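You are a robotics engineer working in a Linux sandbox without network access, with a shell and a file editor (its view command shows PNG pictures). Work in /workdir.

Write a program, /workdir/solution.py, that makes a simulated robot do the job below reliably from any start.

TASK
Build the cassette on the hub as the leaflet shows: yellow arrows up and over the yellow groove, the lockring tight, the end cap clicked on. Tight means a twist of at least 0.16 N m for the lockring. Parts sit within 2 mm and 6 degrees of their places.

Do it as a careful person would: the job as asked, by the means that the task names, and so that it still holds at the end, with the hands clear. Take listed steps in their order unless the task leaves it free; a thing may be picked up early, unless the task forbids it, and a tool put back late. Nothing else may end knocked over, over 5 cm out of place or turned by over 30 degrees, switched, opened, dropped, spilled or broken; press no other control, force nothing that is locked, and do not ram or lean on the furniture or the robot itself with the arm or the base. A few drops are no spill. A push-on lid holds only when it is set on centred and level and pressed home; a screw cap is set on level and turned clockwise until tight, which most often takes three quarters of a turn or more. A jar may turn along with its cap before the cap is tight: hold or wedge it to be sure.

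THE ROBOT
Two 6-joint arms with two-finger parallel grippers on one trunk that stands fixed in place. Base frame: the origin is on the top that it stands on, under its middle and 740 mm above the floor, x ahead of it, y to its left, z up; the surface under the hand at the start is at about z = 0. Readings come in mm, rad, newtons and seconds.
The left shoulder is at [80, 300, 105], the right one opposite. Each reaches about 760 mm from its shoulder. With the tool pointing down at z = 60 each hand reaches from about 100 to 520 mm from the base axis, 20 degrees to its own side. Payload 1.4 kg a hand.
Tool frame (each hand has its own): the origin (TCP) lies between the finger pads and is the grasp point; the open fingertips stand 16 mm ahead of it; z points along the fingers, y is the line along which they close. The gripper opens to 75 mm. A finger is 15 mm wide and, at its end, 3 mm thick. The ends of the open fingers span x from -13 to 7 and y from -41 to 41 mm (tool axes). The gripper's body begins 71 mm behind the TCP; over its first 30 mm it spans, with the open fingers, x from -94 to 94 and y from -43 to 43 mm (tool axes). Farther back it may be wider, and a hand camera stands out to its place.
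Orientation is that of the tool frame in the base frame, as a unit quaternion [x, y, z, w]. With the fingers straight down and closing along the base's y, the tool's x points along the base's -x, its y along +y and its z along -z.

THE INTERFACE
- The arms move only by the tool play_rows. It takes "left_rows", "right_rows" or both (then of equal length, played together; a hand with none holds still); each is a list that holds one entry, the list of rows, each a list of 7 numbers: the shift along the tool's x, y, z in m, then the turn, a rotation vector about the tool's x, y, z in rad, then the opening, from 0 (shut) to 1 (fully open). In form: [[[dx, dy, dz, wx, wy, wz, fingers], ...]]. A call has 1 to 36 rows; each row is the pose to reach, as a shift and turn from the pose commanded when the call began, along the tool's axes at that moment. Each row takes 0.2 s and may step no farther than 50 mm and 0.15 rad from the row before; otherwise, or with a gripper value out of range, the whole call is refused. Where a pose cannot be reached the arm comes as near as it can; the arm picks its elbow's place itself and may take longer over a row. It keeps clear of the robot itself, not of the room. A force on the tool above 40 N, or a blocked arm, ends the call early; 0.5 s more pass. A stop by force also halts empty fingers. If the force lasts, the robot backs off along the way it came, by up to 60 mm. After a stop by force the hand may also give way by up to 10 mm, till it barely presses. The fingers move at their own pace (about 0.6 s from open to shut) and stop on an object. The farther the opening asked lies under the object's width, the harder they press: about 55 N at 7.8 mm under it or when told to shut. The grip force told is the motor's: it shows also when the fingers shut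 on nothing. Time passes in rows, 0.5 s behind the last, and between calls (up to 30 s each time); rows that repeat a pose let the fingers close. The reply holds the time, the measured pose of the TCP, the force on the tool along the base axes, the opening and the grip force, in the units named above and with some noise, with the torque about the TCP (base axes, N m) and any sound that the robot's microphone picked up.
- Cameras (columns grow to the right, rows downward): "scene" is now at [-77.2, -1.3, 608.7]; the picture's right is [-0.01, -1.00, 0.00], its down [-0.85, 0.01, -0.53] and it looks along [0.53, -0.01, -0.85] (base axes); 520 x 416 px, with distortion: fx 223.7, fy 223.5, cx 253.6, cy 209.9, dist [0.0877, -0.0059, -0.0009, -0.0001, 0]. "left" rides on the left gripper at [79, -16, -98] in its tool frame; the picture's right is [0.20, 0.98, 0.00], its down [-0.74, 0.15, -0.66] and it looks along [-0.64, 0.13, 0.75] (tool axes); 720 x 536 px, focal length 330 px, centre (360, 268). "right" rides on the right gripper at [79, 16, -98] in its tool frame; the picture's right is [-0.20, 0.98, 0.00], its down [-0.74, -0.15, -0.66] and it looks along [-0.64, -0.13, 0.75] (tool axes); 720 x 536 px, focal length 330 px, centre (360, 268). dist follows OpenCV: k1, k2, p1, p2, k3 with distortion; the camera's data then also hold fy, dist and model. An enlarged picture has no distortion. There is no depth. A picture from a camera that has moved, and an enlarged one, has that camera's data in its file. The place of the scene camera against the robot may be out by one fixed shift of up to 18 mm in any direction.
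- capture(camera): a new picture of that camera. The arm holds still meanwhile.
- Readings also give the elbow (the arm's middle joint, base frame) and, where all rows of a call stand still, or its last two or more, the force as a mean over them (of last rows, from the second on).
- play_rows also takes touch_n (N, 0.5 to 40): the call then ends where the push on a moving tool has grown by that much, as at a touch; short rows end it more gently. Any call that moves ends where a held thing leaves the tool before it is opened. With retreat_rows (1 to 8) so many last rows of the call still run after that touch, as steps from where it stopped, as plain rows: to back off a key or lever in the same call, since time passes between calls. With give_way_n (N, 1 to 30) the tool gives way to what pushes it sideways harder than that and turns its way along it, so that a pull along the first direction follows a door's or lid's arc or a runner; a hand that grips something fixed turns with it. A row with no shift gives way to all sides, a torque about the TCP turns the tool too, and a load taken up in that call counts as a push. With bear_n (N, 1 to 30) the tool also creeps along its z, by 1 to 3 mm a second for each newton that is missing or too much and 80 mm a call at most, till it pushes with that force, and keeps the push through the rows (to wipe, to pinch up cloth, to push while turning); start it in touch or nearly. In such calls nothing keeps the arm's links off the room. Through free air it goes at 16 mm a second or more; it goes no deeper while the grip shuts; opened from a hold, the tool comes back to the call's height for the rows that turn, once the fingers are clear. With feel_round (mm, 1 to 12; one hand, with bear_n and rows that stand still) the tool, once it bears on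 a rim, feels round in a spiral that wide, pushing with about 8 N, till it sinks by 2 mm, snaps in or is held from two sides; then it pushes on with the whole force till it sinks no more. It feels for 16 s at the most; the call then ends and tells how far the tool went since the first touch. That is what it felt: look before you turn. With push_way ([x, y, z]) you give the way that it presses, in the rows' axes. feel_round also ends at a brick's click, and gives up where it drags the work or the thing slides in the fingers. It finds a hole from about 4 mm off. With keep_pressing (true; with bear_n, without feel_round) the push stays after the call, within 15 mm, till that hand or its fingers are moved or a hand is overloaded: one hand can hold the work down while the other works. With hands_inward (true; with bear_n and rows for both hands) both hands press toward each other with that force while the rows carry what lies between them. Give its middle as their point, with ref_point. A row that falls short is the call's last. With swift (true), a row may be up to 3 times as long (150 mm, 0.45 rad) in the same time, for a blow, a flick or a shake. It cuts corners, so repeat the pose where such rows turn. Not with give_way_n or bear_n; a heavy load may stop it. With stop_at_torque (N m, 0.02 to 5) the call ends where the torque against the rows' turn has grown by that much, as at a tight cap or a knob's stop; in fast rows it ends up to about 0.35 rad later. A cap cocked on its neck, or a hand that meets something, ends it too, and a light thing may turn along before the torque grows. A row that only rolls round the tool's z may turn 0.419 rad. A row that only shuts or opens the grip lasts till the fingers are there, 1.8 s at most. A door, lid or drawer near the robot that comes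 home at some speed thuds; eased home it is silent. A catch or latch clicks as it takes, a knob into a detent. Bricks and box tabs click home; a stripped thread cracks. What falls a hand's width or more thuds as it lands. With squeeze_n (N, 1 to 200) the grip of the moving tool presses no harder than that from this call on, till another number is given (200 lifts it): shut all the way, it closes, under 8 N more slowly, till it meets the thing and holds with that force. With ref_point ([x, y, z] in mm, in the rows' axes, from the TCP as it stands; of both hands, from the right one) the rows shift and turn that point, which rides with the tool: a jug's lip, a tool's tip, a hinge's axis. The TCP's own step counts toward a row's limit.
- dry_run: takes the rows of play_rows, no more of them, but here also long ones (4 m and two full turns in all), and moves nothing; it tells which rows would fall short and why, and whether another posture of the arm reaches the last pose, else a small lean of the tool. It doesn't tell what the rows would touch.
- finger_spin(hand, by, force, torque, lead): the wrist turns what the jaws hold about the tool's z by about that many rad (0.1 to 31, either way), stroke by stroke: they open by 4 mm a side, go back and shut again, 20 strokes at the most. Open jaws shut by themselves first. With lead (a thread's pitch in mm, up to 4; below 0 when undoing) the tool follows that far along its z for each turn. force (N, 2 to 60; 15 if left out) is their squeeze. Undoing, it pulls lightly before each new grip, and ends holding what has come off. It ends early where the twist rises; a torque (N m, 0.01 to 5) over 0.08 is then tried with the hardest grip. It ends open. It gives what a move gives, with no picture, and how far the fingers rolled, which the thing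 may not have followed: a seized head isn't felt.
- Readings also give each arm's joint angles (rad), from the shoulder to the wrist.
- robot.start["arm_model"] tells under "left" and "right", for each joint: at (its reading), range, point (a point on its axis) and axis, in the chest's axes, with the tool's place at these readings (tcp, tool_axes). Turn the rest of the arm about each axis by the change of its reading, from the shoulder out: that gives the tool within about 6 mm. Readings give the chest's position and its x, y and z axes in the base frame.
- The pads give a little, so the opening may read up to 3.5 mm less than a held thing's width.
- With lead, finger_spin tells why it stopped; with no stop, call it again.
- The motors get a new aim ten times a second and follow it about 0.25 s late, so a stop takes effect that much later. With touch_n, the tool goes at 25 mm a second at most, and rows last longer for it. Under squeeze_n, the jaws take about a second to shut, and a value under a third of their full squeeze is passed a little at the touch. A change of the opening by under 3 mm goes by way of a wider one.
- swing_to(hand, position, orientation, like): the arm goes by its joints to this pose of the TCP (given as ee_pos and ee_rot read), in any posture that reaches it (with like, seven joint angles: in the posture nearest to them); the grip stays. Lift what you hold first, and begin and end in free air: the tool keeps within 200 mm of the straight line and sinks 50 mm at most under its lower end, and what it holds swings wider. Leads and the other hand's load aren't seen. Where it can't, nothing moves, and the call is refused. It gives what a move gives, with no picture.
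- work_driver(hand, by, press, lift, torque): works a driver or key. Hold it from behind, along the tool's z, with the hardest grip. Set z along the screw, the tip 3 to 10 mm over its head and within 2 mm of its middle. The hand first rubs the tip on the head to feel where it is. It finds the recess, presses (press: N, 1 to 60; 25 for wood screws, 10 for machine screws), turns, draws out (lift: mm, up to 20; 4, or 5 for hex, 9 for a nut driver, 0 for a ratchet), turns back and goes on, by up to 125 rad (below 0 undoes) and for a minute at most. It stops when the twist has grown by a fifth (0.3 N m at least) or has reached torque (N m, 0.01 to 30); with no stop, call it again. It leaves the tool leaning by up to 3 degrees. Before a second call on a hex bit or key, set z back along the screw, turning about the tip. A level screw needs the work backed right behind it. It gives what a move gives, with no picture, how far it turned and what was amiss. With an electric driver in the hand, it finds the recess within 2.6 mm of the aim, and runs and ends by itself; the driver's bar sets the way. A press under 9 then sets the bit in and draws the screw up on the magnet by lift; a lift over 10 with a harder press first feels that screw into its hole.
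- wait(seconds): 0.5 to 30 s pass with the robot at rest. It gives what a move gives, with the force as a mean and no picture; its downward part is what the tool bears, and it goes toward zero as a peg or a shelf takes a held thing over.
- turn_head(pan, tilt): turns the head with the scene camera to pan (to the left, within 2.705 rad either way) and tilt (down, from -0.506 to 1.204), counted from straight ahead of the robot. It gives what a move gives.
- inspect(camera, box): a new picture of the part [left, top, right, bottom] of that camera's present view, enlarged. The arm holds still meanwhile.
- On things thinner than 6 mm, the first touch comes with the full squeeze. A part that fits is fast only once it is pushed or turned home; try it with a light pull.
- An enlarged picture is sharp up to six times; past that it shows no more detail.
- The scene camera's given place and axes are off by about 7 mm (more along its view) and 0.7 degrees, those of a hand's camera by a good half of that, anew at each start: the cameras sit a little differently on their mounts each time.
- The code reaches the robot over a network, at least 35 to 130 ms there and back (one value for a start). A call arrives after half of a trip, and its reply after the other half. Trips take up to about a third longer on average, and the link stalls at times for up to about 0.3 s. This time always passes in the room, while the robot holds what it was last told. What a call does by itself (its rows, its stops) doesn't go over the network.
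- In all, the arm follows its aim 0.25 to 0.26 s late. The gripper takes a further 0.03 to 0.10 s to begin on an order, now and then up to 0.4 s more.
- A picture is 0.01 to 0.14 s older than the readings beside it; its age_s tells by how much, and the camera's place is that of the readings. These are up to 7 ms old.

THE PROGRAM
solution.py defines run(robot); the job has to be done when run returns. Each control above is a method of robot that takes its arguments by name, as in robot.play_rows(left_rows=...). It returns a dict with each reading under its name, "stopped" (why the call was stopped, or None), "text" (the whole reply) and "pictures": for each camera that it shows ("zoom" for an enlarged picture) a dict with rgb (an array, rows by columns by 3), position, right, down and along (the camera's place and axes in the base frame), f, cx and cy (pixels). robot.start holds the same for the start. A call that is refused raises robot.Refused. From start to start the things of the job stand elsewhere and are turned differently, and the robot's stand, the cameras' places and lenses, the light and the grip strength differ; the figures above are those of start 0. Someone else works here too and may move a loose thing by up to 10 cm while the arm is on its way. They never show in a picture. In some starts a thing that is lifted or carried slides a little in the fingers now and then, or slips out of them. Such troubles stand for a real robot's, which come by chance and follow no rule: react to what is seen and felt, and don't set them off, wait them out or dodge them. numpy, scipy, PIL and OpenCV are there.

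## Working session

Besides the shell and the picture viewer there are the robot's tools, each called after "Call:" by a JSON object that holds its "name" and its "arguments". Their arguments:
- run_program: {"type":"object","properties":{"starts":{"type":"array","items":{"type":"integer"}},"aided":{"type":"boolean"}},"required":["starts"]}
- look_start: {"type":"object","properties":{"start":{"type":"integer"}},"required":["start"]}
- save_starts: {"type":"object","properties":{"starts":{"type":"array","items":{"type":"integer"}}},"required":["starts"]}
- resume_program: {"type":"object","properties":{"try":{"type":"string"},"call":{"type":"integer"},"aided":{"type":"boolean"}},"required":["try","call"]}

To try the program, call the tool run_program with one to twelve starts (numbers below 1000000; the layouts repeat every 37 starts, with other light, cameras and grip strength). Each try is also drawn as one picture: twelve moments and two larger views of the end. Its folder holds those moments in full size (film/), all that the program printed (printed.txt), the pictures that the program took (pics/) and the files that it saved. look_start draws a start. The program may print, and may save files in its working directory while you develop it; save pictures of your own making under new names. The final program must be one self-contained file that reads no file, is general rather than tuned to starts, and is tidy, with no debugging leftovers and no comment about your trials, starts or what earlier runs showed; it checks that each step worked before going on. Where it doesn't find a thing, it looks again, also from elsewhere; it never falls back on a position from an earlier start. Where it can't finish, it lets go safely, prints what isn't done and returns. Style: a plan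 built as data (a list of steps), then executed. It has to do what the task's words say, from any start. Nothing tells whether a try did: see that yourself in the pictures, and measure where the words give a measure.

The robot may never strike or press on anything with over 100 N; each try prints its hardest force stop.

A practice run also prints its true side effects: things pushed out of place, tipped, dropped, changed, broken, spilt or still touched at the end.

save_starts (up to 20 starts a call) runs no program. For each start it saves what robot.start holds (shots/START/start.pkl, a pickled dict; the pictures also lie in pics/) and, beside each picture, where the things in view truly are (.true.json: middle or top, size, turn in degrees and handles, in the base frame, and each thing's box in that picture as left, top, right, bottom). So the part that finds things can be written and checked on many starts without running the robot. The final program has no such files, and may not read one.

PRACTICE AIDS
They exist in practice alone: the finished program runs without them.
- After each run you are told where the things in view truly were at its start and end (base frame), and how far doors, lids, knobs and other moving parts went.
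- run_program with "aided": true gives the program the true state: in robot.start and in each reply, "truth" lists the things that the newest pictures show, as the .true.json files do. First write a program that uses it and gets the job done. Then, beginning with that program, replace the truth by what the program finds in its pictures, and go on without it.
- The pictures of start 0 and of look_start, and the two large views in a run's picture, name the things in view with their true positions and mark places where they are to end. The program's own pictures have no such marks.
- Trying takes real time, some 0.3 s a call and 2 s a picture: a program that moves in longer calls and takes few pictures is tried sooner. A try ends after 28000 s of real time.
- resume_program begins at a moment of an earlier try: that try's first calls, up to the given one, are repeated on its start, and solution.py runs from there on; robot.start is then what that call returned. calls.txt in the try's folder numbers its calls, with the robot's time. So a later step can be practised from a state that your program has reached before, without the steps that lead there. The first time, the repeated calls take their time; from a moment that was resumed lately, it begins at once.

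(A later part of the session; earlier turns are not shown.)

```bash
cd /workdir; cat src/d_vision.py src/e_arm.py
```

```text
# -------------------------------------------------------------------------------------- vision

def ramp(value, low, high):
    return np.clip((value - low) / (high - low), 0, 1).astype(np.float32)


def balance(rgb):
    """Gains that give the table's wood its usual colour, to take out a camera's colour cast."""
    pixels = cv2.blur(np.asarray(rgb), (5, 5)).reshape(-1, 3)[::7] + 4.0
    tint = -np.diff(np.log(pixels))
    warm = (tint.sum(1) > 0.42) & (pixels[:, 0] > 90)
    if warm.sum() < 100:
        return np.ones(3, np.float32)
    counts, *bins = np.histogram2d(*tint[warm].T, bins=40, range=[(-0.2, 1.0)] * 2)
    peak = np.unravel_index(cv2.GaussianBlur(counts, (0, 0), 1.5).argmax(), counts.shape)
    wood = warm & (norm(tint - [bins[0][peak[0]], bins[1][peak[1]]]) < 0.1)
    return ((200, 158, 100) / np.median(pixels[wood], 0)).astype(np.float32)


class Picture:
    """A picture without distortion, taken by the camera of a node."""

    WAYS = 6

    def __init__(self, data, camera):
        self.camera, self.rgb = camera, np.asarray(data["rgb"])
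        self.focal, self.centre = float(data["f"]), np.array([data["cx"], data["cy"]], float)
        self.size = np.array(self.rgb.shape[1::-1])
        self.tone = cv2.GaussianBlur(np.sqrt(self.rgb.astype(np.float32) + 4), (0, 0), 0.9)
        dx, dy = (cv2.Sobel(self.tone, cv2.CV_32F, *way, scale=1 / 8) for way in ((1, 0), (0, 1)))
        xx, xy, yy = (dx * dx).sum(2), (dx * dy).sum(2), (dy * dy).sum(2)
        self.grain = float(np.sqrt(np.percentile(xx[::4, ::4], 40))) + 0.015
        angles = np.arange(self.WAYS) * np.pi / self.WAYS
        across = [np.sqrt(np.abs(c * c * xx + 2 * c * s * xy + s * s * yy))
                  for c, s in zip(np.cos(angles).tolist(), np.sin(angles).tolist())]
        self.edges = []
        for k in range(self.WAYS):
            clear = np.maximum(across[k] - 1.5 * across[k - self.WAYS // 2] - 2 * self.grain, 0)
            self.edges.append(clear / (clear + 0.2))
        self.maps = {}

    def colour(self, name):
        if name not in self.maps:
            r, g, b = np.log(cv2.GaussianBlur(self.rgb * self.camera.gains, (0, 0), 0.8) + 8).transpose(2, 0, 1)
            self.maps[name] = {
                "red": lambda: ramp(r - np.maximum(g, b), 0.45, 0.8),
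                "blue": lambda: ramp(b - r, 0.3, 0.55) * ramp(g - r, 0, 0.15),
                "purple": lambda: ramp(np.minimum(r, b) - g, 0.15, 0.4),
                "yellow": lambda: ramp(g - b, 0.7, 1.0) * ramp(r - g, 0.75, 0.55),
                "grey": lambda: ramp(r - b, 0.4, 0.2) * ramp(g, 5.2, 4.9),
                "white": lambda: ramp(r - b, 0.45, 0.3) * ramp(g, 4.9, 5.15),
                "black": lambda: ramp(g, 4.9, 3.4),
            }[name]()
        return self.maps[name]

    def pixels(self, points):
        """Image places of points that are given in the camera's frame."""
        return points[..., :2] / np.maximum(points[..., 2:], 1) * self.focal + self.centre

    def project(self, points):
        return self.pixels(apply(inv(self.camera.pose()), points))

    def ground(self, pixel, z):
        """Where the line of sight through a pixel meets a level."""
        eye = self.camera.pose()
        way = eye[:3, :3] @ np.r_[(pixel - self.centre) / self.focal, 1]
        return eye[:3, 3] + way * (z - eye[2, 3]) / way[2]

    def inside(self, pixels, border=4):
        return ((pixels > border) & (pixels < self.size - border)).all(-1)

    def sample(self, image, pixels):
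        at = np.clip(pixels, 0, self.size - 1).astype(int)
        return image[at[..., 1], at[..., 0]]

    def flow(self, view, points):
        """How the pixels of a thing's points move with a small motion of the thing."""
        seen = apply(view, points)
        depth = np.maximum(seen[:, 2], 1)[:, None, None]
        lens = np.concatenate([np.tile(np.eye(2), (len(seen), 1, 1)), -seen[:, :2, None] / depth], 2)
        shifts = self.focal / depth * lens @ view[:3, :3]
        return np.concatenate([shifts, np.cross(points[:, None], shifts)], 2)

    def match(self, pixels, normals, scale):
        """How far along its normal the likeliest edge lies from each pixel, and its weight."""
        steps = np.arange(-2.5 * scale - 2, 2.5 * scale + 2.01, 0.5)
        line = pixels[:, None] + steps[:, None] * normals[:, None] - 0.5
        tone = sum(cv2.remap(self.tone, (line + k * (normals[:, ::-1] * [-1, 1])[:, None]).astype(np.float32),
                             None, cv2.INTER_LINEAR, borderMode=cv2.BORDER_REPLICATE) for k in (-1.5, 0, 1.5)) / 3
        slope = norm(tone[:, 2:] - tone[:, :-2])
        before, here, after = slope[:, :-2], slope[:, 1:-1], slope[:, 2:]
        places = steps[2:-2] + 0.25 * np.clip((before - after) / np.minimum(before - 2 * here + after, -1e-6), -2, 2)
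        strength = np.where((here > before) & (here >= after), np.maximum(here - 2 * self.grain, 0), 0)
        best = np.arange(len(pixels)), (strength * np.exp(-0.5 * (places / scale) ** 2)).argmax(1)
        miss, strength = places[best], strength[best]
        return miss, strength / (strength + 0.15) / (1 + (miss / scale) ** 2) ** 2


class Thing(Node):
    lost = False

    def __init__(self, belief, name, shape, parent, value, sigma):
        super().__init__(belief, parent, value, sigma)
        self.name, self.shape = name, shape


class Sight:
    """The visible edges of one thing in one picture."""

    def __init__(self, picture, thing, hidden):
        self.picture, self.thing = picture, thing
        self.slip = np.zeros(6)
        view, pose = self.view(), thing.pose()
        eye = picture.camera.pose()[:3, 3]

        def visible(points):
            seen = apply(view, points)
            return picture.inside(picture.pixels(seen)) & (seen[:, 2] > 20) & ~hidden(apply(pose, points), eye, thing)

        points, tangents, outward = thing.shape.outline(inv(view)[:3, 3])
        keep = visible(points)
        self.points = points[keep]
        shifts = picture.flow(view, self.points)[..., :3]
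        normals = unit(np.einsum("nij,nj->ni", shifts, tangents[keep]))[:, ::-1] * [1, -1]
        self.normals = normals * np.sign(np.einsum("ni,nij,nj->n", normals, shifts, outward[keep]) + 1e-9)[:, None]
        self.spots = [(colour, spots[visible(spots)], wanted) for colour, spots, wanted in thing.shape.spots]

    def view(self):
        return inv(self.picture.camera.pose()) @ self.thing.pose() @ frame(self.slip[:3], self.slip[3:])

    def evidence(self, scale):
        """Normal equations for the thing's pose against the camera. Edges may all look a little
        too wide, and each picture may be off as a whole by the slack of the thing's shape."""
        view = self.view()
        miss, weight = self.picture.match(self.picture.pixels(apply(view, self.points)), self.normals, scale)
        self.quality = float(weight.mean())
        law = np.c_[np.einsum("ni,nij->nj", self.normals, self.picture.flow(view, self.points)), np.ones(len(miss))]
        weight = weight / scale ** 2
        H, b = law.T @ (law * weight[:, None]), law.T @ (weight * miss)
        share = H[:6, 6] / (H[6, 6] + 1 / 0.4 ** 2)
        H, b = H[:6, :6] - np.outer(share, H[6, :6]), b[:6] - share * b[6]
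        damp = np.linalg.inv(np.eye(6) + H * self.thing.shape.slack ** 2)
        return damp @ H, damp @ (b + H @ self.slip)


def search(belief, sights, random):
    """Looks for the best match of edges and colours among all likely errors, coarse to fine."""
    laws = np.vstack([sight.thing.against(sight.picture.camera) for sight in sights])
    values, vectors = np.linalg.eigh(laws @ belief.cover @ laws.T)
    kept = values > 1e-12
    root, lift = vectors[:, kept] * np.sqrt(values[kept]), belief.cover @ laws.T @ (vectors[:, kept] / np.sqrt(values[kept]))
    groups, across = [], []
    for k, sight in enumerate(sights):
        picture, view = sight.picture, sight.view()
        some = random.permutation(len(sight.points))[:150]
        normals = sight.normals[some]
        ways = np.round(np.arctan2(normals[:, 1], normals[:, 0]) / np.pi * picture.WAYS).astype(int) % picture.WAYS
        sets = [(way, sight.points[some][ways == way], 1.0) for way in range(picture.WAYS)]
        for key, points, sign in sets + [(colour, spots, 1.0 if wanted else -1.0) for colour, spots, wanted in sight.spots]:
            if len(points):
                flow = picture.flow(view, points) @ root[6 * k:6 * k + 6]
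                groups.append((picture, key, picture.pixels(apply(view, points)), flow, sign))
        across.append(np.einsum("ni,nij->nj", normals, picture.flow(view, sight.points[some]) @ root[6 * k:6 * k + 6]))
    across = np.vstack(across)
    _, reach, axes = np.linalg.svd(across / np.sqrt(len(across)), full_matrices=False)
    if reach[0] < 1.5:
        return np.zeros(len(lift))
    axes, reach = axes[reach > 0.4], reach[reach > 0.4]
    groups = [(*group[:3], (group[3] @ axes.T).astype(np.float32), group[4]) for group in groups]
    tries = random.normal(size=(3000, len(reach))) * random.uniform(0.5, 1.6, (3000, 1))
    for scale in np.geomspace(max(reach[0] / 2.5, 2), 1.5, max(2, round(np.log2(reach[0])))):
        maps, width = {}, (2 * round(scale / 2) + 1,) * 2
        for picture, key, *_ in groups:
            if (picture, key) not in maps:
                image = picture.colour(key) if isinstance(key, str) else cv2.dilate(picture.edges[key], np.ones(width))
                maps[picture, key] = cv2.blur(cv2.blur(image, width), width)
        for _ in range(3):
            score = -0.5 * norm(tries) ** 2
            for picture, key, pixels, flow, sign in groups:
                moved = pixels + (tries.astype(np.float32) @ flow.reshape(-1, len(reach)).T).reshape(len(tries), -1, 2)
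                score += 0.7 * sign * picture.sample(maps[picture, key], moved).sum(1)
            best = tries[np.argsort(-score)[:40]]
            jitter = random.normal(size=(760, len(reach))) * np.minimum(0.6, scale / reach) * random.uniform(0.2, 1, (760, 1))
            tries = np.vstack([best, np.tile(best, (19, 1)) + jitter])
    return lift @ axes.T @ best[0]


def refine(belief, pictures, things, hidden, random):
    """Corrects the belief with what the pictures show of the things. Returns for each thing the
    share of its edges that were found."""
    def sights():
        found = [Sight(picture, thing, hidden) for picture in pictures for thing in things]
        return [sight for sight in found if len(sight.points) >= 12]

    seen = sights()
    if not seen:
        return {thing: 0.0 for thing in things}
    total = search(belief, seen, random)
    belief.nudge(total)
    seen, same = sights() or seen, np.eye(len(total))
    laws = [sight.thing.against(sight.picture.camera) for sight in seen]
    for scale in (3.0, 3.0, 2.2, 2.2, 1.6, 1.3, 1.3, 1.3):
        equations = [sight.evidence(scale) for sight in seen]
        H = sum(law.T @ part @ law for law, (part, _) in zip(laws, equations))
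        b = sum(law.T @ part for law, (_, part) in zip(laws, equations))
        cover = np.linalg.solve(same + belief.cover @ H, belief.cover)
        step = cover @ (b + H @ total) - total
        for sight, law, (H, b) in zip(seen, laws, equations):
            sight.slip = sight.thing.shape.slack ** 2 * (b - H @ law @ step)
        belief.nudge(step)
        total = total + step
    belief.cover = (cover + cover.T) / 2
    return {thing: max([sight.quality for sight in seen if sight.thing is thing], default=0.0) for thing in things}


# ---------------------------------------------------------------------------------------- arms

FULL_OPENING, SLIT, CAMERA_BALL = 75.0, 8.0, 18.5
STIFFNESS = np.array([80.0, 80.0, 80.0, 10.0, 10.0, 10.0])
LINK_BALLS = np.array(
    [(0, 0, 0, 35, 50), (0, 20, 0, 105, 48), (1, 0, 0, 264, 48), (2, 245, 0, 60, 42), (3, 30, 0, 25, 36),
     (3, 74, 0, 50, 38), (4, 0, 0, 0, 36), (4, 30, 0, 0, 32), (6, -44, 0, -112, 31)]
    + [(1, 0, 0, z, 38) for z in (55, 105, 155, 205)] + [(2, x, 0, 58, 36) for x in (15, 60, 105, 150, 195)]
    + [(6, x, y, -82, 19) for x in (-14, -44, -74) for y in (-28, 0, 28)])
FINGER_BALLS = np.array(
    [(1, 1.5, 13, 3), (-4, 1.5, 13, 3), (0, 2, 6, 4), (-8, 2, 6, 4), (-1, 3, -4, 5), (-15, 3, -4, 5), (-3, 6, -17, 7),
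     (-22, 6, -17, 7), (-6, 9, -35, 10), (-32, 9, -35, 10), (-10, 14, -56, 14), (-48, 14, -56, 14)])


def pose_of(position, quaternion):
    return frame(position, Rotation.from_quat(quaternion).as_rotvec())


def camera_pose(data):
    T = frame(data["position"])
    T[:3, :3] = Rotation.from_matrix(np.c_[data["right"], data["down"], data["along"]]).as_matrix()
    return T


class Camera(Node):
    def __init__(self, belief, name, parent, value, sigma, data):
        super().__init__(belief, parent, value, sigma)
        self.name, self.gains = name, balance(data["rgb"])
        self.focal, self.centre = float(data["f"]), np.array([data["cx"], data["cy"]], float)
        self.size = np.array(np.shape(data["rgb"])[1::-1])
        self.barrel = float(data["dist"][0]) if "dist" in data else 0.0

    def shows(self, point):
        seen = apply(inv(self.pose()), point)
        return seen[2] > 40 and (np.abs(seen[:2]) / seen[2] * self.focal < self.size / 2 - 25).all()

    def box(self, point, radius):
        """The part of the view that shows a ball."""
        seen = apply(inv(self.pose()), point)
        way = seen[:2] / max(seen[2], 1)
        half = np.clip(self.focal * radius / max(seen[2], 1) * np.sqrt(1 + way @ way) / self.size[1], 1 / 12, 0.5) * self.size
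        middle = np.clip(self.centre + self.focal * way * (1 + self.barrel * (way @ way)), half, self.size - half)
        return [float(edge) for edge in (*(middle - half), *(middle + half))]


class Arm:
    """One arm. Goals are true poses; the commands lead them by what the soft joints lag."""

    def __init__(self, cell, name, side):
        self.cell, self.name, self.side = cell, name, side
        start = cell.robot.start
        read = pose_of(start[name + "_ee_pos"], start[name + "_ee_rot"])
        self.tool = Joints(cell.belief, side, inverse(side, read)[0])
        data = start["pictures"][name]
        self.camera = Camera(cell.belief, name, self.tool, inv(read) @ camera_pose(data), spread((2.5, 2.5, 5), 0.35), data)
        self.fingers = Thing(cell.belief, name + " fingers", FingerShape(), self.tool, np.eye(4), spread(0, 0))
        self.aim, self.aim_known, self.held = self.tool.q, False, None
        self.note(start, True)
        self.opening = min(self.width, FULL_OPENING)

    def note(self, reply, moved):
        read = pose_of(reply[self.name + "_ee_pos"], reply[self.name + "_ee_rot"])
        change = offset(forward(self.side, self.tool.q), read)
        if moved or norm(change[:3]) > 0.3 or norm(change[3:]) > 0.004:
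            self.tool.moved_to(inverse(self.side, read)[0])
        self.width, self.grip = reply[self.name + "_width"], reply[self.name + "_gripper_force"]
        self.force, self.torque = (np.array(reply[self.name + key]) for key in ("_contact_force", "_wrist_torque"))

    def pose(self):
        return self.tool.pose()

    def solve(self, poses):
        """True joint angles for tool poses, and the room that the motors keep to their limits."""
        q, room = inverse(self.side, poses)
        read = q - (self.tool.true() - self.tool.q)
        return q, np.minimum(room + 0.04, np.minimum(read - LOW, HIGH - read).min(-1))

    def balls(self, q, width=None, loaded=True):
        """Centres and radii of balls that stand for the arm and what it holds."""
        width = self.width if width is None else width
        x, y, z = self.camera.value[:3, 3]
        extra = [(x, y, z, CAMERA_BALL), (x - 30, y, z - 5, 8), (x - 55, y, z - 10, 8)]
        extra += [(x, sense * (y + width / 2), z, radius) for x, y, z, radius in FINGER_BALLS for sense in (-1, 1)]
        if self.held and loaded:
            shape = self.held.shape
            rim = apply(self.held.value, level(circle(shape.radius - 2, 12)[0], shape.height / 2))
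            extra += [(*point, max(2, shape.height / 2)) for point in rim]
        balls = np.vstack([LINK_BALLS, np.c_[np.full(len(extra), 6), extra]])
        frames = links(self.side, q)[..., balls[:, 0].astype(int), :3, :]
        return (frames[..., :3] @ balls[:, 1:4, None])[..., 0] + frames[..., 3], balls[:, 4], balls[:, 0]

    def hand_balls(self, width):
        """The balls of the empty hand, in the tool's frame."""
        centres, radii, link = self.balls(self.tool.q, width, False)
        return apply(inv(forward(self.side, self.tool.q)), centres[link == 6]), radii[link == 6]

    def hides(self, points, eye, q=None):
        """Which points the arm hides from an eye."""
        q = self.tool.true() if q is None else q
        tool, (centres, radii, _) = inv(forward(self.side, q)), self.balls(q)
        bulky = (radii > 30) | (radii == CAMERA_BALL) & (norm(centres - eye) > 5)
        hidden = behind_balls(points, eye, centres[bulky], radii[bulky])
        points, eye, gap = apply(tool, points), apply(tool, eye), self.width / 2
        for sense in (-1, 1):
            finger = np.array([(0, -sense, 0, 0.3 - gap), (1, 0, 0, 6.5), (0, 0, 1, 17.5), (0, 0, -1, 72),
                               (-1, 0, 0.78, 20.5), (0, sense, 0.42, gap + 9.5)])
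            hidden |= behind_planes(points, eye, finger)
        return hidden | behind_planes(points, eye, box((-90, -gap - 38, -92), (7, gap + 38, -58)))

    def call(self, control, **arguments):
        reply = getattr(self.cell.robot, control)(**arguments)
        for arm in self.cell.arms:
            arm.note(reply, arm is self)
        return reply

    def resume(self):
        """Makes the commanded pose known again by commanding one."""
        q = np.clip(self.tool.q, LOW + 0.01, HIGH - 0.01)
        T = forward(self.side, q)
        self.call("swing_to", hand=self.name, position=T[:3, 3].tolist(), like=np.insert(q, 2, 0).tolist(),
                  orientation=Rotation.from_matrix(T[:3, :3]).as_quat().tolist())
        self.aim, self.aim_known = q, True

    def play(self, aims, opening=None, **options):
        """Commands a list of joint angles, one a row. Returns the last reply."""
        self.opening = self.opening if opening is None else float(np.clip(opening, 0, FULL_OPENING))
        aims = np.clip(aims, LOW + 0.004, HIGH - 0.004)
        for first in range(0, len(aims), 36):
            begin = forward(self.side, self.aim)
            rows = [[*(offset(begin, T) * np.repeat([0.001, 1], 3)).tolist(), self.opening / FULL_OPENING]
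                    for T in forward(self.side, aims[first:first + 36])]
            reply = self.call("play_rows", **{self.name + "_rows": [rows]}, **options)
            self.aim, self.heard = aims[first:first + 36][-1], reply["text"]
            if reply["stopped"] or "out of reach" in reply["text"]:
                self.aim, self.aim_known = self.tool.q, False
                break
        return reply

    def ramp(self, start, end, step):
        """Joint angles for rows from one posture to another, eased at both ends."""
        T = forward(self.side, np.linspace(start, end, 21))
        moves = np.array([offset(a, b) for a, b in zip(T, T[1:])]) * 20
        count = max(norm(moves[:, :3]).max() / step, norm(moves[:, 3:]).max() / 0.135, np.abs(end - start).max() / 0.2)
        speeds = np.r_[0.4, np.ones(int(np.ceil(count))), 0.5, 0.2] if count > 1 else np.ones(1)
        return start + (end - start) * (np.cumsum(speeds) / speeds.sum())[:, None]

    def follow(self, postures, opening=None):
        """Goes through true postures in free air."""
        if not self.aim_known:
            self.resume()
        stops = [self.aim] + [self.tool.reading_for(q) for q in postures]
        reply = self.play(np.vstack([self.ramp(a, b, 42) for a, b in zip(stops, stops[1:])]), opening)
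        return self.aim_known and not reply["stopped"]

    def travel(self, goal, opening=None, ignore=()):
        """Goes to a posture or a tool pose on a way that is clear."""
        q = goal if goal.ndim == 1 else inverse(self.side, goal)[0]
        width = max(self.width, 0 if opening is None else opening)
        for _ in range(3):
            if self.follow(self.cell.route(self, q, width, ignore), opening):
                return
        raise Trouble(f"the {self.name} arm was stopped on its way")

    def aims_for(self, poses, gain=1.0):
        """Commands for true poses near the present one, keeping the present lead."""
        q, room = self.solve(np.array(poses))
        if room.min() < -0.01:
            raise Trouble(f"the {self.name} arm does not reach far enough")
        return self.aim + gain * (np.array([self.tool.reading_for(one) for one in q]) - self.tool.q)

    def glide(self, goal, step=10.0, opening=None, **options):
        """Moves the tool on a straight line."""
        here = self.pose()
        way = offset(here, goal)
        count = int(max(1, np.ceil(norm(way[:3]) / step), np.ceil(norm(way[3:]) / 0.1)))
        return self.play(self.aims_for([between(here, goal, (k + 1) / count) for k in range(count)]), opening, **options)

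    def lean(self, forces, point):
        """By how much the commands must lead the soft joints to push a point with these forces."""
        motions = joint_motions(self.side, links(self.side, self.tool.true()))
        levers = (motions[:3] + np.cross(motions[3:].T, point).T) / 1000
        return np.asarray(forces) @ levers / STIFFNESS

    def settle(self, goal, mm=0.5, degrees=0.5, point=np.eye(4), tries=6):
        """Corrects the command until a frame that rides with the tool has come to its goal."""
        for _ in range(tries):
            miss = offset(self.pose() @ point, goal)
            if norm(miss[:3]) < mm and np.degrees(norm(miss[3:])) < degrees:
                return True
            self.play(self.aims_for([goal @ inv(point)], 0.65))
        return False

    def fingers_to(self, opening, **options):
        return self.play([self.aim] * 2, opening, **options)
```

```bash
cd /workdir; cat src/f_cell.py src/g_survey.py src/h_grips.py
```

```text
# ---------------------------------------------------------------------------------- work place

def block_distance(points, blocks):
    """Distance from points to the nearest of some blocks."""
    beyond = np.abs(points[:, None] - blocks[:, :3]) - blocks[:, 3:6]
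    flat = np.hypot(beyond[..., 0].clip(0), beyond[..., 1].clip(0)) + beyond[..., :2].max(-1).clip(None, 0) - blocks[:, 6]
    return (np.hypot(flat.clip(0), beyond[..., 2].clip(0)) + np.maximum(flat, beyond[..., 2]).clip(None, 0)).min(1)


class Cell:
    """The robot, the things around it and what is believed about them."""

    def __init__(self, robot):
        self.robot, self.belief, self.random = robot, Belief(), np.random.default_rng(1)
        self.right, self.left = self.arms = Arm(self, "right", 1), Arm(self, "left", -1)
        data = robot.start["pictures"]["scene"]
        self.head = Node(self.belief, None, camera_pose(data), spread(0, 0))
        self.scene = Camera(self.belief, "scene", self.head, np.eye(4), spread((7, 7, 11), 0.6), data)
        self.table = Node(self.belief, None, np.eye(4), spread((0, 0, 2), (0.05, 0.05, 0)))
        self.things = []
        self.add("head post", Shape().block(0, 700, 40, (-15, 0)), self.table, np.eye(4), spread(0, 0))

    def add(self, name, shape, parent, value, sigma):
        self.things.append(Thing(self.belief, name, shape, parent, value, sigma))
        return self.things[-1]

    def other(self, arm):
        return self.left if arm is self.right else self.right

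    # ---- seeing

    def hidden(self, points, eye, thing):
        hidden = np.zeros(len(points), bool)
        if not isinstance(thing.shape, FingerShape) and len(points):
            for arm in self.arms:
                hidden |= arm.hides(points, eye)
            for cover in self.things:
                local = inv(cover.pose())
                if cover is not thing and cover.shape.rings and not cover.lost:
                    hidden |= behind_rings(apply(local, points), apply(local, eye), cover.shape.rings)
                if cover is not thing and cover.shape.screen is not None:
                    hidden |= behind_planes(apply(local, points), apply(local, eye), cover.shape.screen)
        return hidden

    def picture(self, camera, point=None, radius=None):
        """A picture of the whole view, or of a ball around a point."""
        box = [0, 0, *map(int, camera.size)] if point is None else camera.box(point, radius)
        data = self.robot.inspect(camera=camera.name, box=box)["pictures"]["zoom"]
        if camera is self.scene:
            self.head.value = camera_pose(data)
        return Picture(data, camera)

    def fit(self, pictures, things, least=None):
        """Corrects the belief by pictures, unless one of the things in least matches worse than
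        its value there. Returns whether it did."""
        kept = self.belief.keep()
        self.quality = refine(self.belief, pictures, things, self.hidden, self.random)
        if any(self.quality[thing] < value for thing, value in (least or {}).items()):
            self.belief.restore(kept)
            return False
        return True

    def scan(self, picture, shape, poses):
        """How well the colours of a shape show in a picture, for each of many poses (0 to 1)."""
        scores = []
        for colour, spots, wanted in shape.spots:
            pixels = picture.project(apply(poses, spots))
            shown = picture.sample(cv2.blur(picture.colour(colour), (5, 5)), pixels)
            scores.append(((shown if wanted else 1 - shown) * picture.inside(pixels)).mean(-1))
        return np.prod(scores, 0)

    def viewpoint(self, arm, point, distance, way, play=20.0, avoid=(), radius=20.0):
        """A posture from which the hand's camera sees a point and a radius around it past the shut
        fingers, from about a distance and a direction. The other arm may be in the postures in avoid."""
        count, random, way, other = 16000, self.random, unit(np.asarray(way, float)), self.other(arm)
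        ways = unit(way + random.normal(size=(count, 3)) * random.uniform(0.05, 0.9, (count, 1)))
        ranges = distance * random.uniform(0.85, 1.6, count)
        eyes = np.tile(np.eye(4), (count, 1, 1))
        across = unit(np.cross(ways, random.normal(size=(count, 3))))
        eyes[:, :3] = np.stack([across, np.cross(across, ways), -ways, point + ways * ranges[:, None]], -1)
        aside, below = random.uniform(-25, 25, count), random.uniform(17, 28, count)
        q, room = arm.solve(eyes @ rx(-below) @ ry(aside) @ inv(arm.camera.value))
        cost = (np.degrees(np.arccos(np.clip(ways @ way, -1, 1))) / play + 3 * np.abs(np.log(ranges / distance))
                + 0.25 * norm(q - arm.tool.true()) + np.abs(aside) / 60 + 2 * (0.3 - room).clip(0))
        others, able = list(avoid) or [other.tool.true()], np.flatnonzero((room > 0.08) & (ways[:, 2] > 0.25))
        hidden = np.mean([other.hides(eyes[able, :3, 3], spot, posture) for posture in others
                          for spot in point + level(circle(radius, 6)[0], 0)], 0)
        order = able[np.argsort(cost[able] + 8 * hidden)][:1500]
        for first in range(0, len(order), 100):
            some = q[order[first:first + 100]]
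            clear = self.clearance(arm, some, SLIT, others=others) > 26
            if clear.any():
                return some[clear.argmax()]
        raise Trouble(f"the {arm.name} camera finds no free view")

    # ---- keeping clear

    def clearance(self, arm, postures, width=None, ignore=(), others=None):
        """The least distance of an arm from the table, the things, the other arm and its own base."""
        centres, radii, link = arm.balls(postures, width, arm.held not in ignore)
        moving = link > 0
        base = norm(centres[:, link > 3, None] - centres[:, None, link < 2]) - radii[link > 3, None] - radii[link < 2]
        centres, radii = centres[:, moving], radii[moving]
        gaps = centres[..., 2] - self.table.pose()[2, 3] + (0 if self.table not in ignore else 1e3)
        other = self.other(arm)
        for thing in self.things:
            if thing.shape.bulk and thing not in ignore and not thing.lost and thing is not arm.held and thing is not other.held:
                blocks, local = np.array(thing.shape.bulk), apply(inv(thing.pose()), centres)
                reach = (np.abs(blocks[:, :3]) + blocks[:, 3:6] + blocks[:, 6:] * [1, 1, 0]).max(0)
                near = (np.abs(local) < reach + 45 + radii[:, None]).all(-1)
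                gaps[near] = np.minimum(gaps[near], block_distance(local[near], blocks))
        gaps = np.minimum((gaps - radii).min(1), base.min((1, 2)) + 18)
        for q in [other.tool.true()] if others is None else others:
            theirs, sizes, _ = other.balls(q)
            squares = (centres ** 2).sum(-1)[..., None] + (theirs ** 2).sum(-1) - 2 * centres @ theirs.T
            gaps = np.minimum(gaps, (np.sqrt(squares.clip(0)) - radii[:, None] - sizes).min((1, 2)))
        return np.minimum(gaps, 45)

    def route(self, arm, goal, width, ignore=()):
        """Postures that lead to a goal with room to spare: the shortest way through a random road map."""
        start = arm.tool.true()
        ends = np.array([start, goal])
        end_gaps, end_places = self.clearance(arm, ends, width, ignore), forward(arm.side, ends)[:, :3, 3]

        def free(q):
            away = norm(forward(arm.side, q)[:, None, :3, 3] - end_places)
            return self.clearance(arm, q, width, ignore) >= np.minimum((end_gaps - 2 + 0.006 * margin * away).min(1), margin)

        raised = np.array([np.r_[q[0], -0.3, 1.4, 0.9, q[4:]] for q in ends])
        exits, room = arm.solve(np.array([shift(0, 0, up) @ T @ shift(0, 0, -back) for T in forward(arm.side, ends)
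                                          for up, back in ((50, 0), (110, 0), (0, 50), (60, 40))]))
        hints = np.vstack([ends, raised, exits[room > 0.05]])
        for count, margin in ((0, 30), (40, 30), (100, 25), (150, 20), (250, 14), (250, 10)):
            mix = self.random.dirichlet([1.6 / len(hints)] * len(hints), count) @ hints
            extra = np.clip(mix + self.random.normal(size=(count, 6)) * 0.15, LOW + 0.12, HIGH - 0.12)
            extra = np.vstack([extra[extra[:, 2] > 0.6], hints[4:]])
            nodes = np.vstack([ends, extra[free(extra)] if len(extra) else extra])
            cost = norm((nodes[:, None] - nodes) * [2, 2, 1.5, 1, 0.7, 0.4]) + 0.3
            checked = np.eye(len(nodes), dtype=bool)
            for _ in range(150):
                before = dijkstra(cost, indices=0, return_predecessors=True)[1]
                if before[1] < 0:
                    break
                path = [1]
                while path[0]:
                    path.insert(0, before[path[0]])
                for a, b in zip(path, path[1:]):
                    steps = 3 + int(cost[a, b] * 12)
                    if not checked[a, b] and not free(np.linspace(nodes[a], nodes[b], steps)).all():
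                        cost[a, b] = cost[b, a] = 0
                        break
                    checked[a, b] = checked[b, a] = True
                else:
                    return nodes[path[1:]]
        raise Trouble(f"the {arm.name} arm finds no free way")


# -------------------------------------------------------------------------------------- survey

PARKED = np.array([-1.9, 0.15, 1.35, 0.85, 1.57, 0])
ON_TRAY = {"14": ((-24, 35), 148), "13": ((-96, 105), 171), "12": ((-24, -105), 194), "11": ((-96, -35), 217)}
SPACER_POSTS = [(-24, 105), (48, 105), (-96, 35), (-24, -35), (48, -35), (-96, -105), (48, -105)]


class Survey(Cell):
    """Finds the fixtures and calibrates the arms on them."""

    def open_view(self):
        """Lifts both hands, calibrates their cameras on the fingers and turns the arms aside."""
        for arm in self.arms:
            raised = np.r_[arm.tool.q[0], -0.35, 1.35, 1.15, 1.57, 0]
            if not arm.follow([np.r_[arm.tool.q[0], -0.2, arm.tool.q[2:]], raised], FULL_OPENING):
                raise Trouble(f"the {arm.name} arm cannot be raised")
            for stop in (np.r_[PARKED[0], raised[1:]], PARKED):
                tips = apply(arm.pose(), (0, 0, -8))
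                self.fit([self.picture(arm.camera, tips, 42)], [arm.fingers], {arm.fingers: 0.5})
                if not arm.follow([stop]):
                    raise Trouble(f"the {arm.name} arm cannot be turned aside")
            if arm.camera.doubt(arm.tool)[2] > 1.5:
                raise Trouble(f"the {arm.name} camera does not see its fingers")

    def locate(self, picture, name, shape, xs, ys, yaws, tilt=0.0, sigma=(8, 2)):
        places = grid(xs, ys, yaws)
        poses = rz(places[:, 2]) @ ry(tilt)
        poses[:, :2, 3] = places[:, :2]
        scores = np.concatenate([self.scan(picture, shape, part) for part in np.array_split(poses, 1 + len(poses) // 4000)])
        if scores.max() < 0.12:
            raise Trouble(f"the {name} is not in sight")
        base = Node(self.belief, self.table, poses[scores.argmax()] @ ry(-tilt), spread((sigma[0] * 2, sigma[0] * 2, 0.15), (0, 0, sigma[1] * 2)))
        return self.add(name, shape, base, ry(tilt), spread(0, 0))

    def find_fixtures(self):
        for pan in (None, 0.0, -0.7, 0.7):
            if pan is not None:
                self.robot.turn_head(pan=pan, tilt=0.95)
            try:
                self.stand = self.locate(self.picture(self.scene), "hub", stand_shape(),
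                                         np.arange(100, 620, 6), np.arange(-700, 700, 6), [0])
                break
            except Trouble:
                continue
        else:
            raise Trouble("the hub is not in sight")
        x, y = self.stand.pose()[:2, 3]
        self.hub = self.add("freehub", freehub_shape(), self.stand, shift(0, 0, TOP), spread(0.3, (0.05, 0.05, 0.3)))
        self.robot.turn_head(pan=float(np.arctan2(y, x + 60)), tilt=float(np.arctan2(560, np.hypot(x + 100, y))))
        span, yaws = np.arange(-60, 61, 4), np.arange(-12, 13, 3)
        pictures = [self.picture(self.scene, (x + dx, y + dy, z), radius)
                    for dx, dy, z, radius in ((0, -170, 20, 260), (0, 170, 20, 230), (230, 0, 130, 350))]
        self.tray = self.locate(pictures[0], "tray", tray_shape(), x + span, y - 220 + span, yaws)
        self.rack = self.locate(pictures[1], "rack", rack_shape(), x + span, y + 220 + span, yaws)
        self.leaflet = self.locate(pictures[2], "leaflet", leaflet_shape(), x + 170 + 2 * span, y + 2.5 * span,
                                   1.5 * yaws, LEAN - 90)
        self.fixtures = [self.stand, self.hub, self.tray, self.rack]
        self.lay_out()
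        for picture, things in zip(pictures, ([self.tray], [self.rack], [self.leaflet])):
            self.fit([picture], [self.stand, self.hub] + things)

    def lay_out(self):
        """Expects the parts in their holders, and keeps the arms off the neighbours' work."""
        self.parts = {}
        for teeth, (x, y) in SLOTS.items():
            shape = sprocket_shape(teeth)
            place = shift(x + SHEET / 2, y, 8.2 + shape.radius) @ ry(-90)
            self.parts[str(teeth)] = self.add(f"{teeth}-tooth sprocket", shape, self.rack, place, spread((0.5, 1, 0.7), (0.3, 1, 2)))
        lying = spread((0.7, 0.7, 0.1), (0.1, 0.1, 3))
        for key, (post, yaw) in ON_TRAY.items():
            shape = sprocket_shape(int(key), SPACER if int(key) < 13 else 0)
            self.parts[key] = self.add(f"{key}-tooth sprocket", shape, self.tray, shift(*post, 24) @ rz(yaw), lying)
        for k, post in enumerate(SPACER_POSTS, 1):
            self.parts[f"s{k}"] = self.add(f"spacer {k}", spacer_shape(), self.tray, shift(*post, 24), lying * [1, 1, 1, 1, 1, 0])
        for key, shape in (("lockring", lockring_shape()), ("end cap", cap_shape())):
            self.parts[key] = self.add(key, shape, self.table, np.eye(4), spread(0, 0))
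            self.parts[key].lost = True
        for plate, way, gap in ((self.rack, 1, 150), (self.tray, -1, 330)):
            shape = Shape().block(0, 135, centre=(200, way * (gap + 400)), half=(290, 400))
            shape.block(0, 330, centre=(400, way * (gap + 460)), half=(220, 400))
            self.add("next work place", shape, plate, np.eye(4), spread(0, 0))

    def calibrate(self):
        """Looks at the fixtures with each hand from several sides."""
        for arm in self.arms:
            plate = self.tray if arm is self.right else self.rack
            views = [(self.stand, 260, (-0.4, -0.4, 1)), (plate, 260, (-0.5, 0.1, 1)), (self.hub, 190, (-0.1, -0.7, 1)),
                     (self.hub, 190, (-0.6, 0.1, 1))]
            good = 0
            for thing, distance, way in views:
                point = apply(thing.pose(), (0, 0, 70 if thing is self.stand else 0))
                try:
                    arm.travel(self.viewpoint(arm, point, distance, np.multiply(way, (1, arm.side, 1))), SLIT)
                except Trouble:
                    continue
                good += self.fit([self.picture(arm.camera)], self.fixtures, {thing: 0.35})
                if thing is self.hub:
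                    self.fit([self.picture(arm.camera, apply(thing.pose(), (0, 0, -15)), 40)], [self.hub, self.stand], {thing: 0.35})
            if good < 2:
                raise Trouble(f"the {arm.name} camera does not make out the fixtures")
            arm.travel(np.r_[-0.6, PARKED[1:]])


# --------------------------------------------------------------------------------------- grips

TIP_RADIUS = 21.5


class Grips:
    """Ways to hold a part: poses of the tool in the part's frame, with their costs. A pinch holds
    the two faces; the other grips hold the rim. Grips of the same style differ only by a turn
    about the part's axis."""

    def __init__(self, shape, poses, costs, styles, width, squeeze, pinch=False):
        self.shape, self.poses, self.costs, self.styles = shape, poses, costs, styles
        self.width, self.squeeze, self.pinch = width, squeeze, pinch
        self.opening = min(FULL_OPENING, width + (20 if pinch else 14))
        self.entry = shape.radius - TIP_RADIUS if pinch else 6

    def __getitem__(self, k):
        return Grips(self.shape, self.poses[k], self.costs[k], self.styles[k], self.width, self.squeeze, self.pinch)

    def backed_off(self, mm):
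        """The tool on its way to the grip."""
        if self.pinch:
            return self.poses @ shift(0, 0, -mm)
        poses = self.poses.copy()
        poses[..., 2, 3] -= mm * np.sign(poses[..., 2, 2])
        return poses


def shifts(x, y, z):
    x, y, z = np.broadcast_arrays(x, y, z)
    poses = np.tile(np.eye(4), x.shape + (1, 1))
    poses[..., :3, 3] = np.stack([x, y, z], -1)
    return poses


def pinch_grips(shape):
    turn, aside, roll = grid(np.arange(-180, 180, 5), [-30, -15, 0, 15, 30], [-90, 90]).T
    tips = shifts(TIP_RADIUS + 5 * np.abs(np.sin(np.radians(aside))), 0, shape.height - SHEET / 2)
    poses = rz(turn) @ tips @ rz(aside) @ ry(-90) @ rz(roll) @ shift(1.5, 0, -16)
    return Grips(shape, poses, np.abs(aside) * 3 / shape.teeth ** 2, aside + roll * 10, SHEET, 200, True)


def rim_grips(shape, height, depth, squeeze, leans=(20, 27, 34, 42, 50)):
    """Grips across the part at a height, with the finger tips reaching deeper by depth. On a
    sprocket the pads meet two teeth."""
    turns, odd = np.arange(0, 360, 10.0), shape.teeth % 2
    if shape.teeth:
        count = shape.teeth * (1 + odd)
        turns = 360 / count * (np.arange(count) + odd / 2) + 90
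    turn, lean = grid(turns, leans).T
    middles = shifts(2.2 * odd * np.sign(np.sin(np.radians((turn + 90) * shape.teeth))), 0, height)
    sine, cosine = np.sin(np.radians(lean)), np.cos(np.radians(lean))
    above = np.maximum(3 * sine + 15.2 * cosine, 16 * cosine - 7 * sine) - depth
    poses = rz(turn) @ middles @ shifts(-(sine * above + 0.8) / cosine, 0, above) @ ry(-lean) @ DOWN
    return Grips(shape, poses, np.abs(lean - 27) / 40, lean, 2 * shape.radius, squeeze)


def placing_grips(shape):
    """The grips with which a part can be set on the hub."""
    if shape.colour:
        return rim_grips(shape, shape.height - 3, 3.5 if shape.entry == 0 else 4.5, 30, (-10, 0, 10, 20, 27, 34, 42, 50))
    if shape.radius > 31:
        return pinch_grips(shape)
    return rim_grips(shape, shape.height - SHEET / 2, 3.0 if shape.teeth == 11 else 4.0, 25)
```

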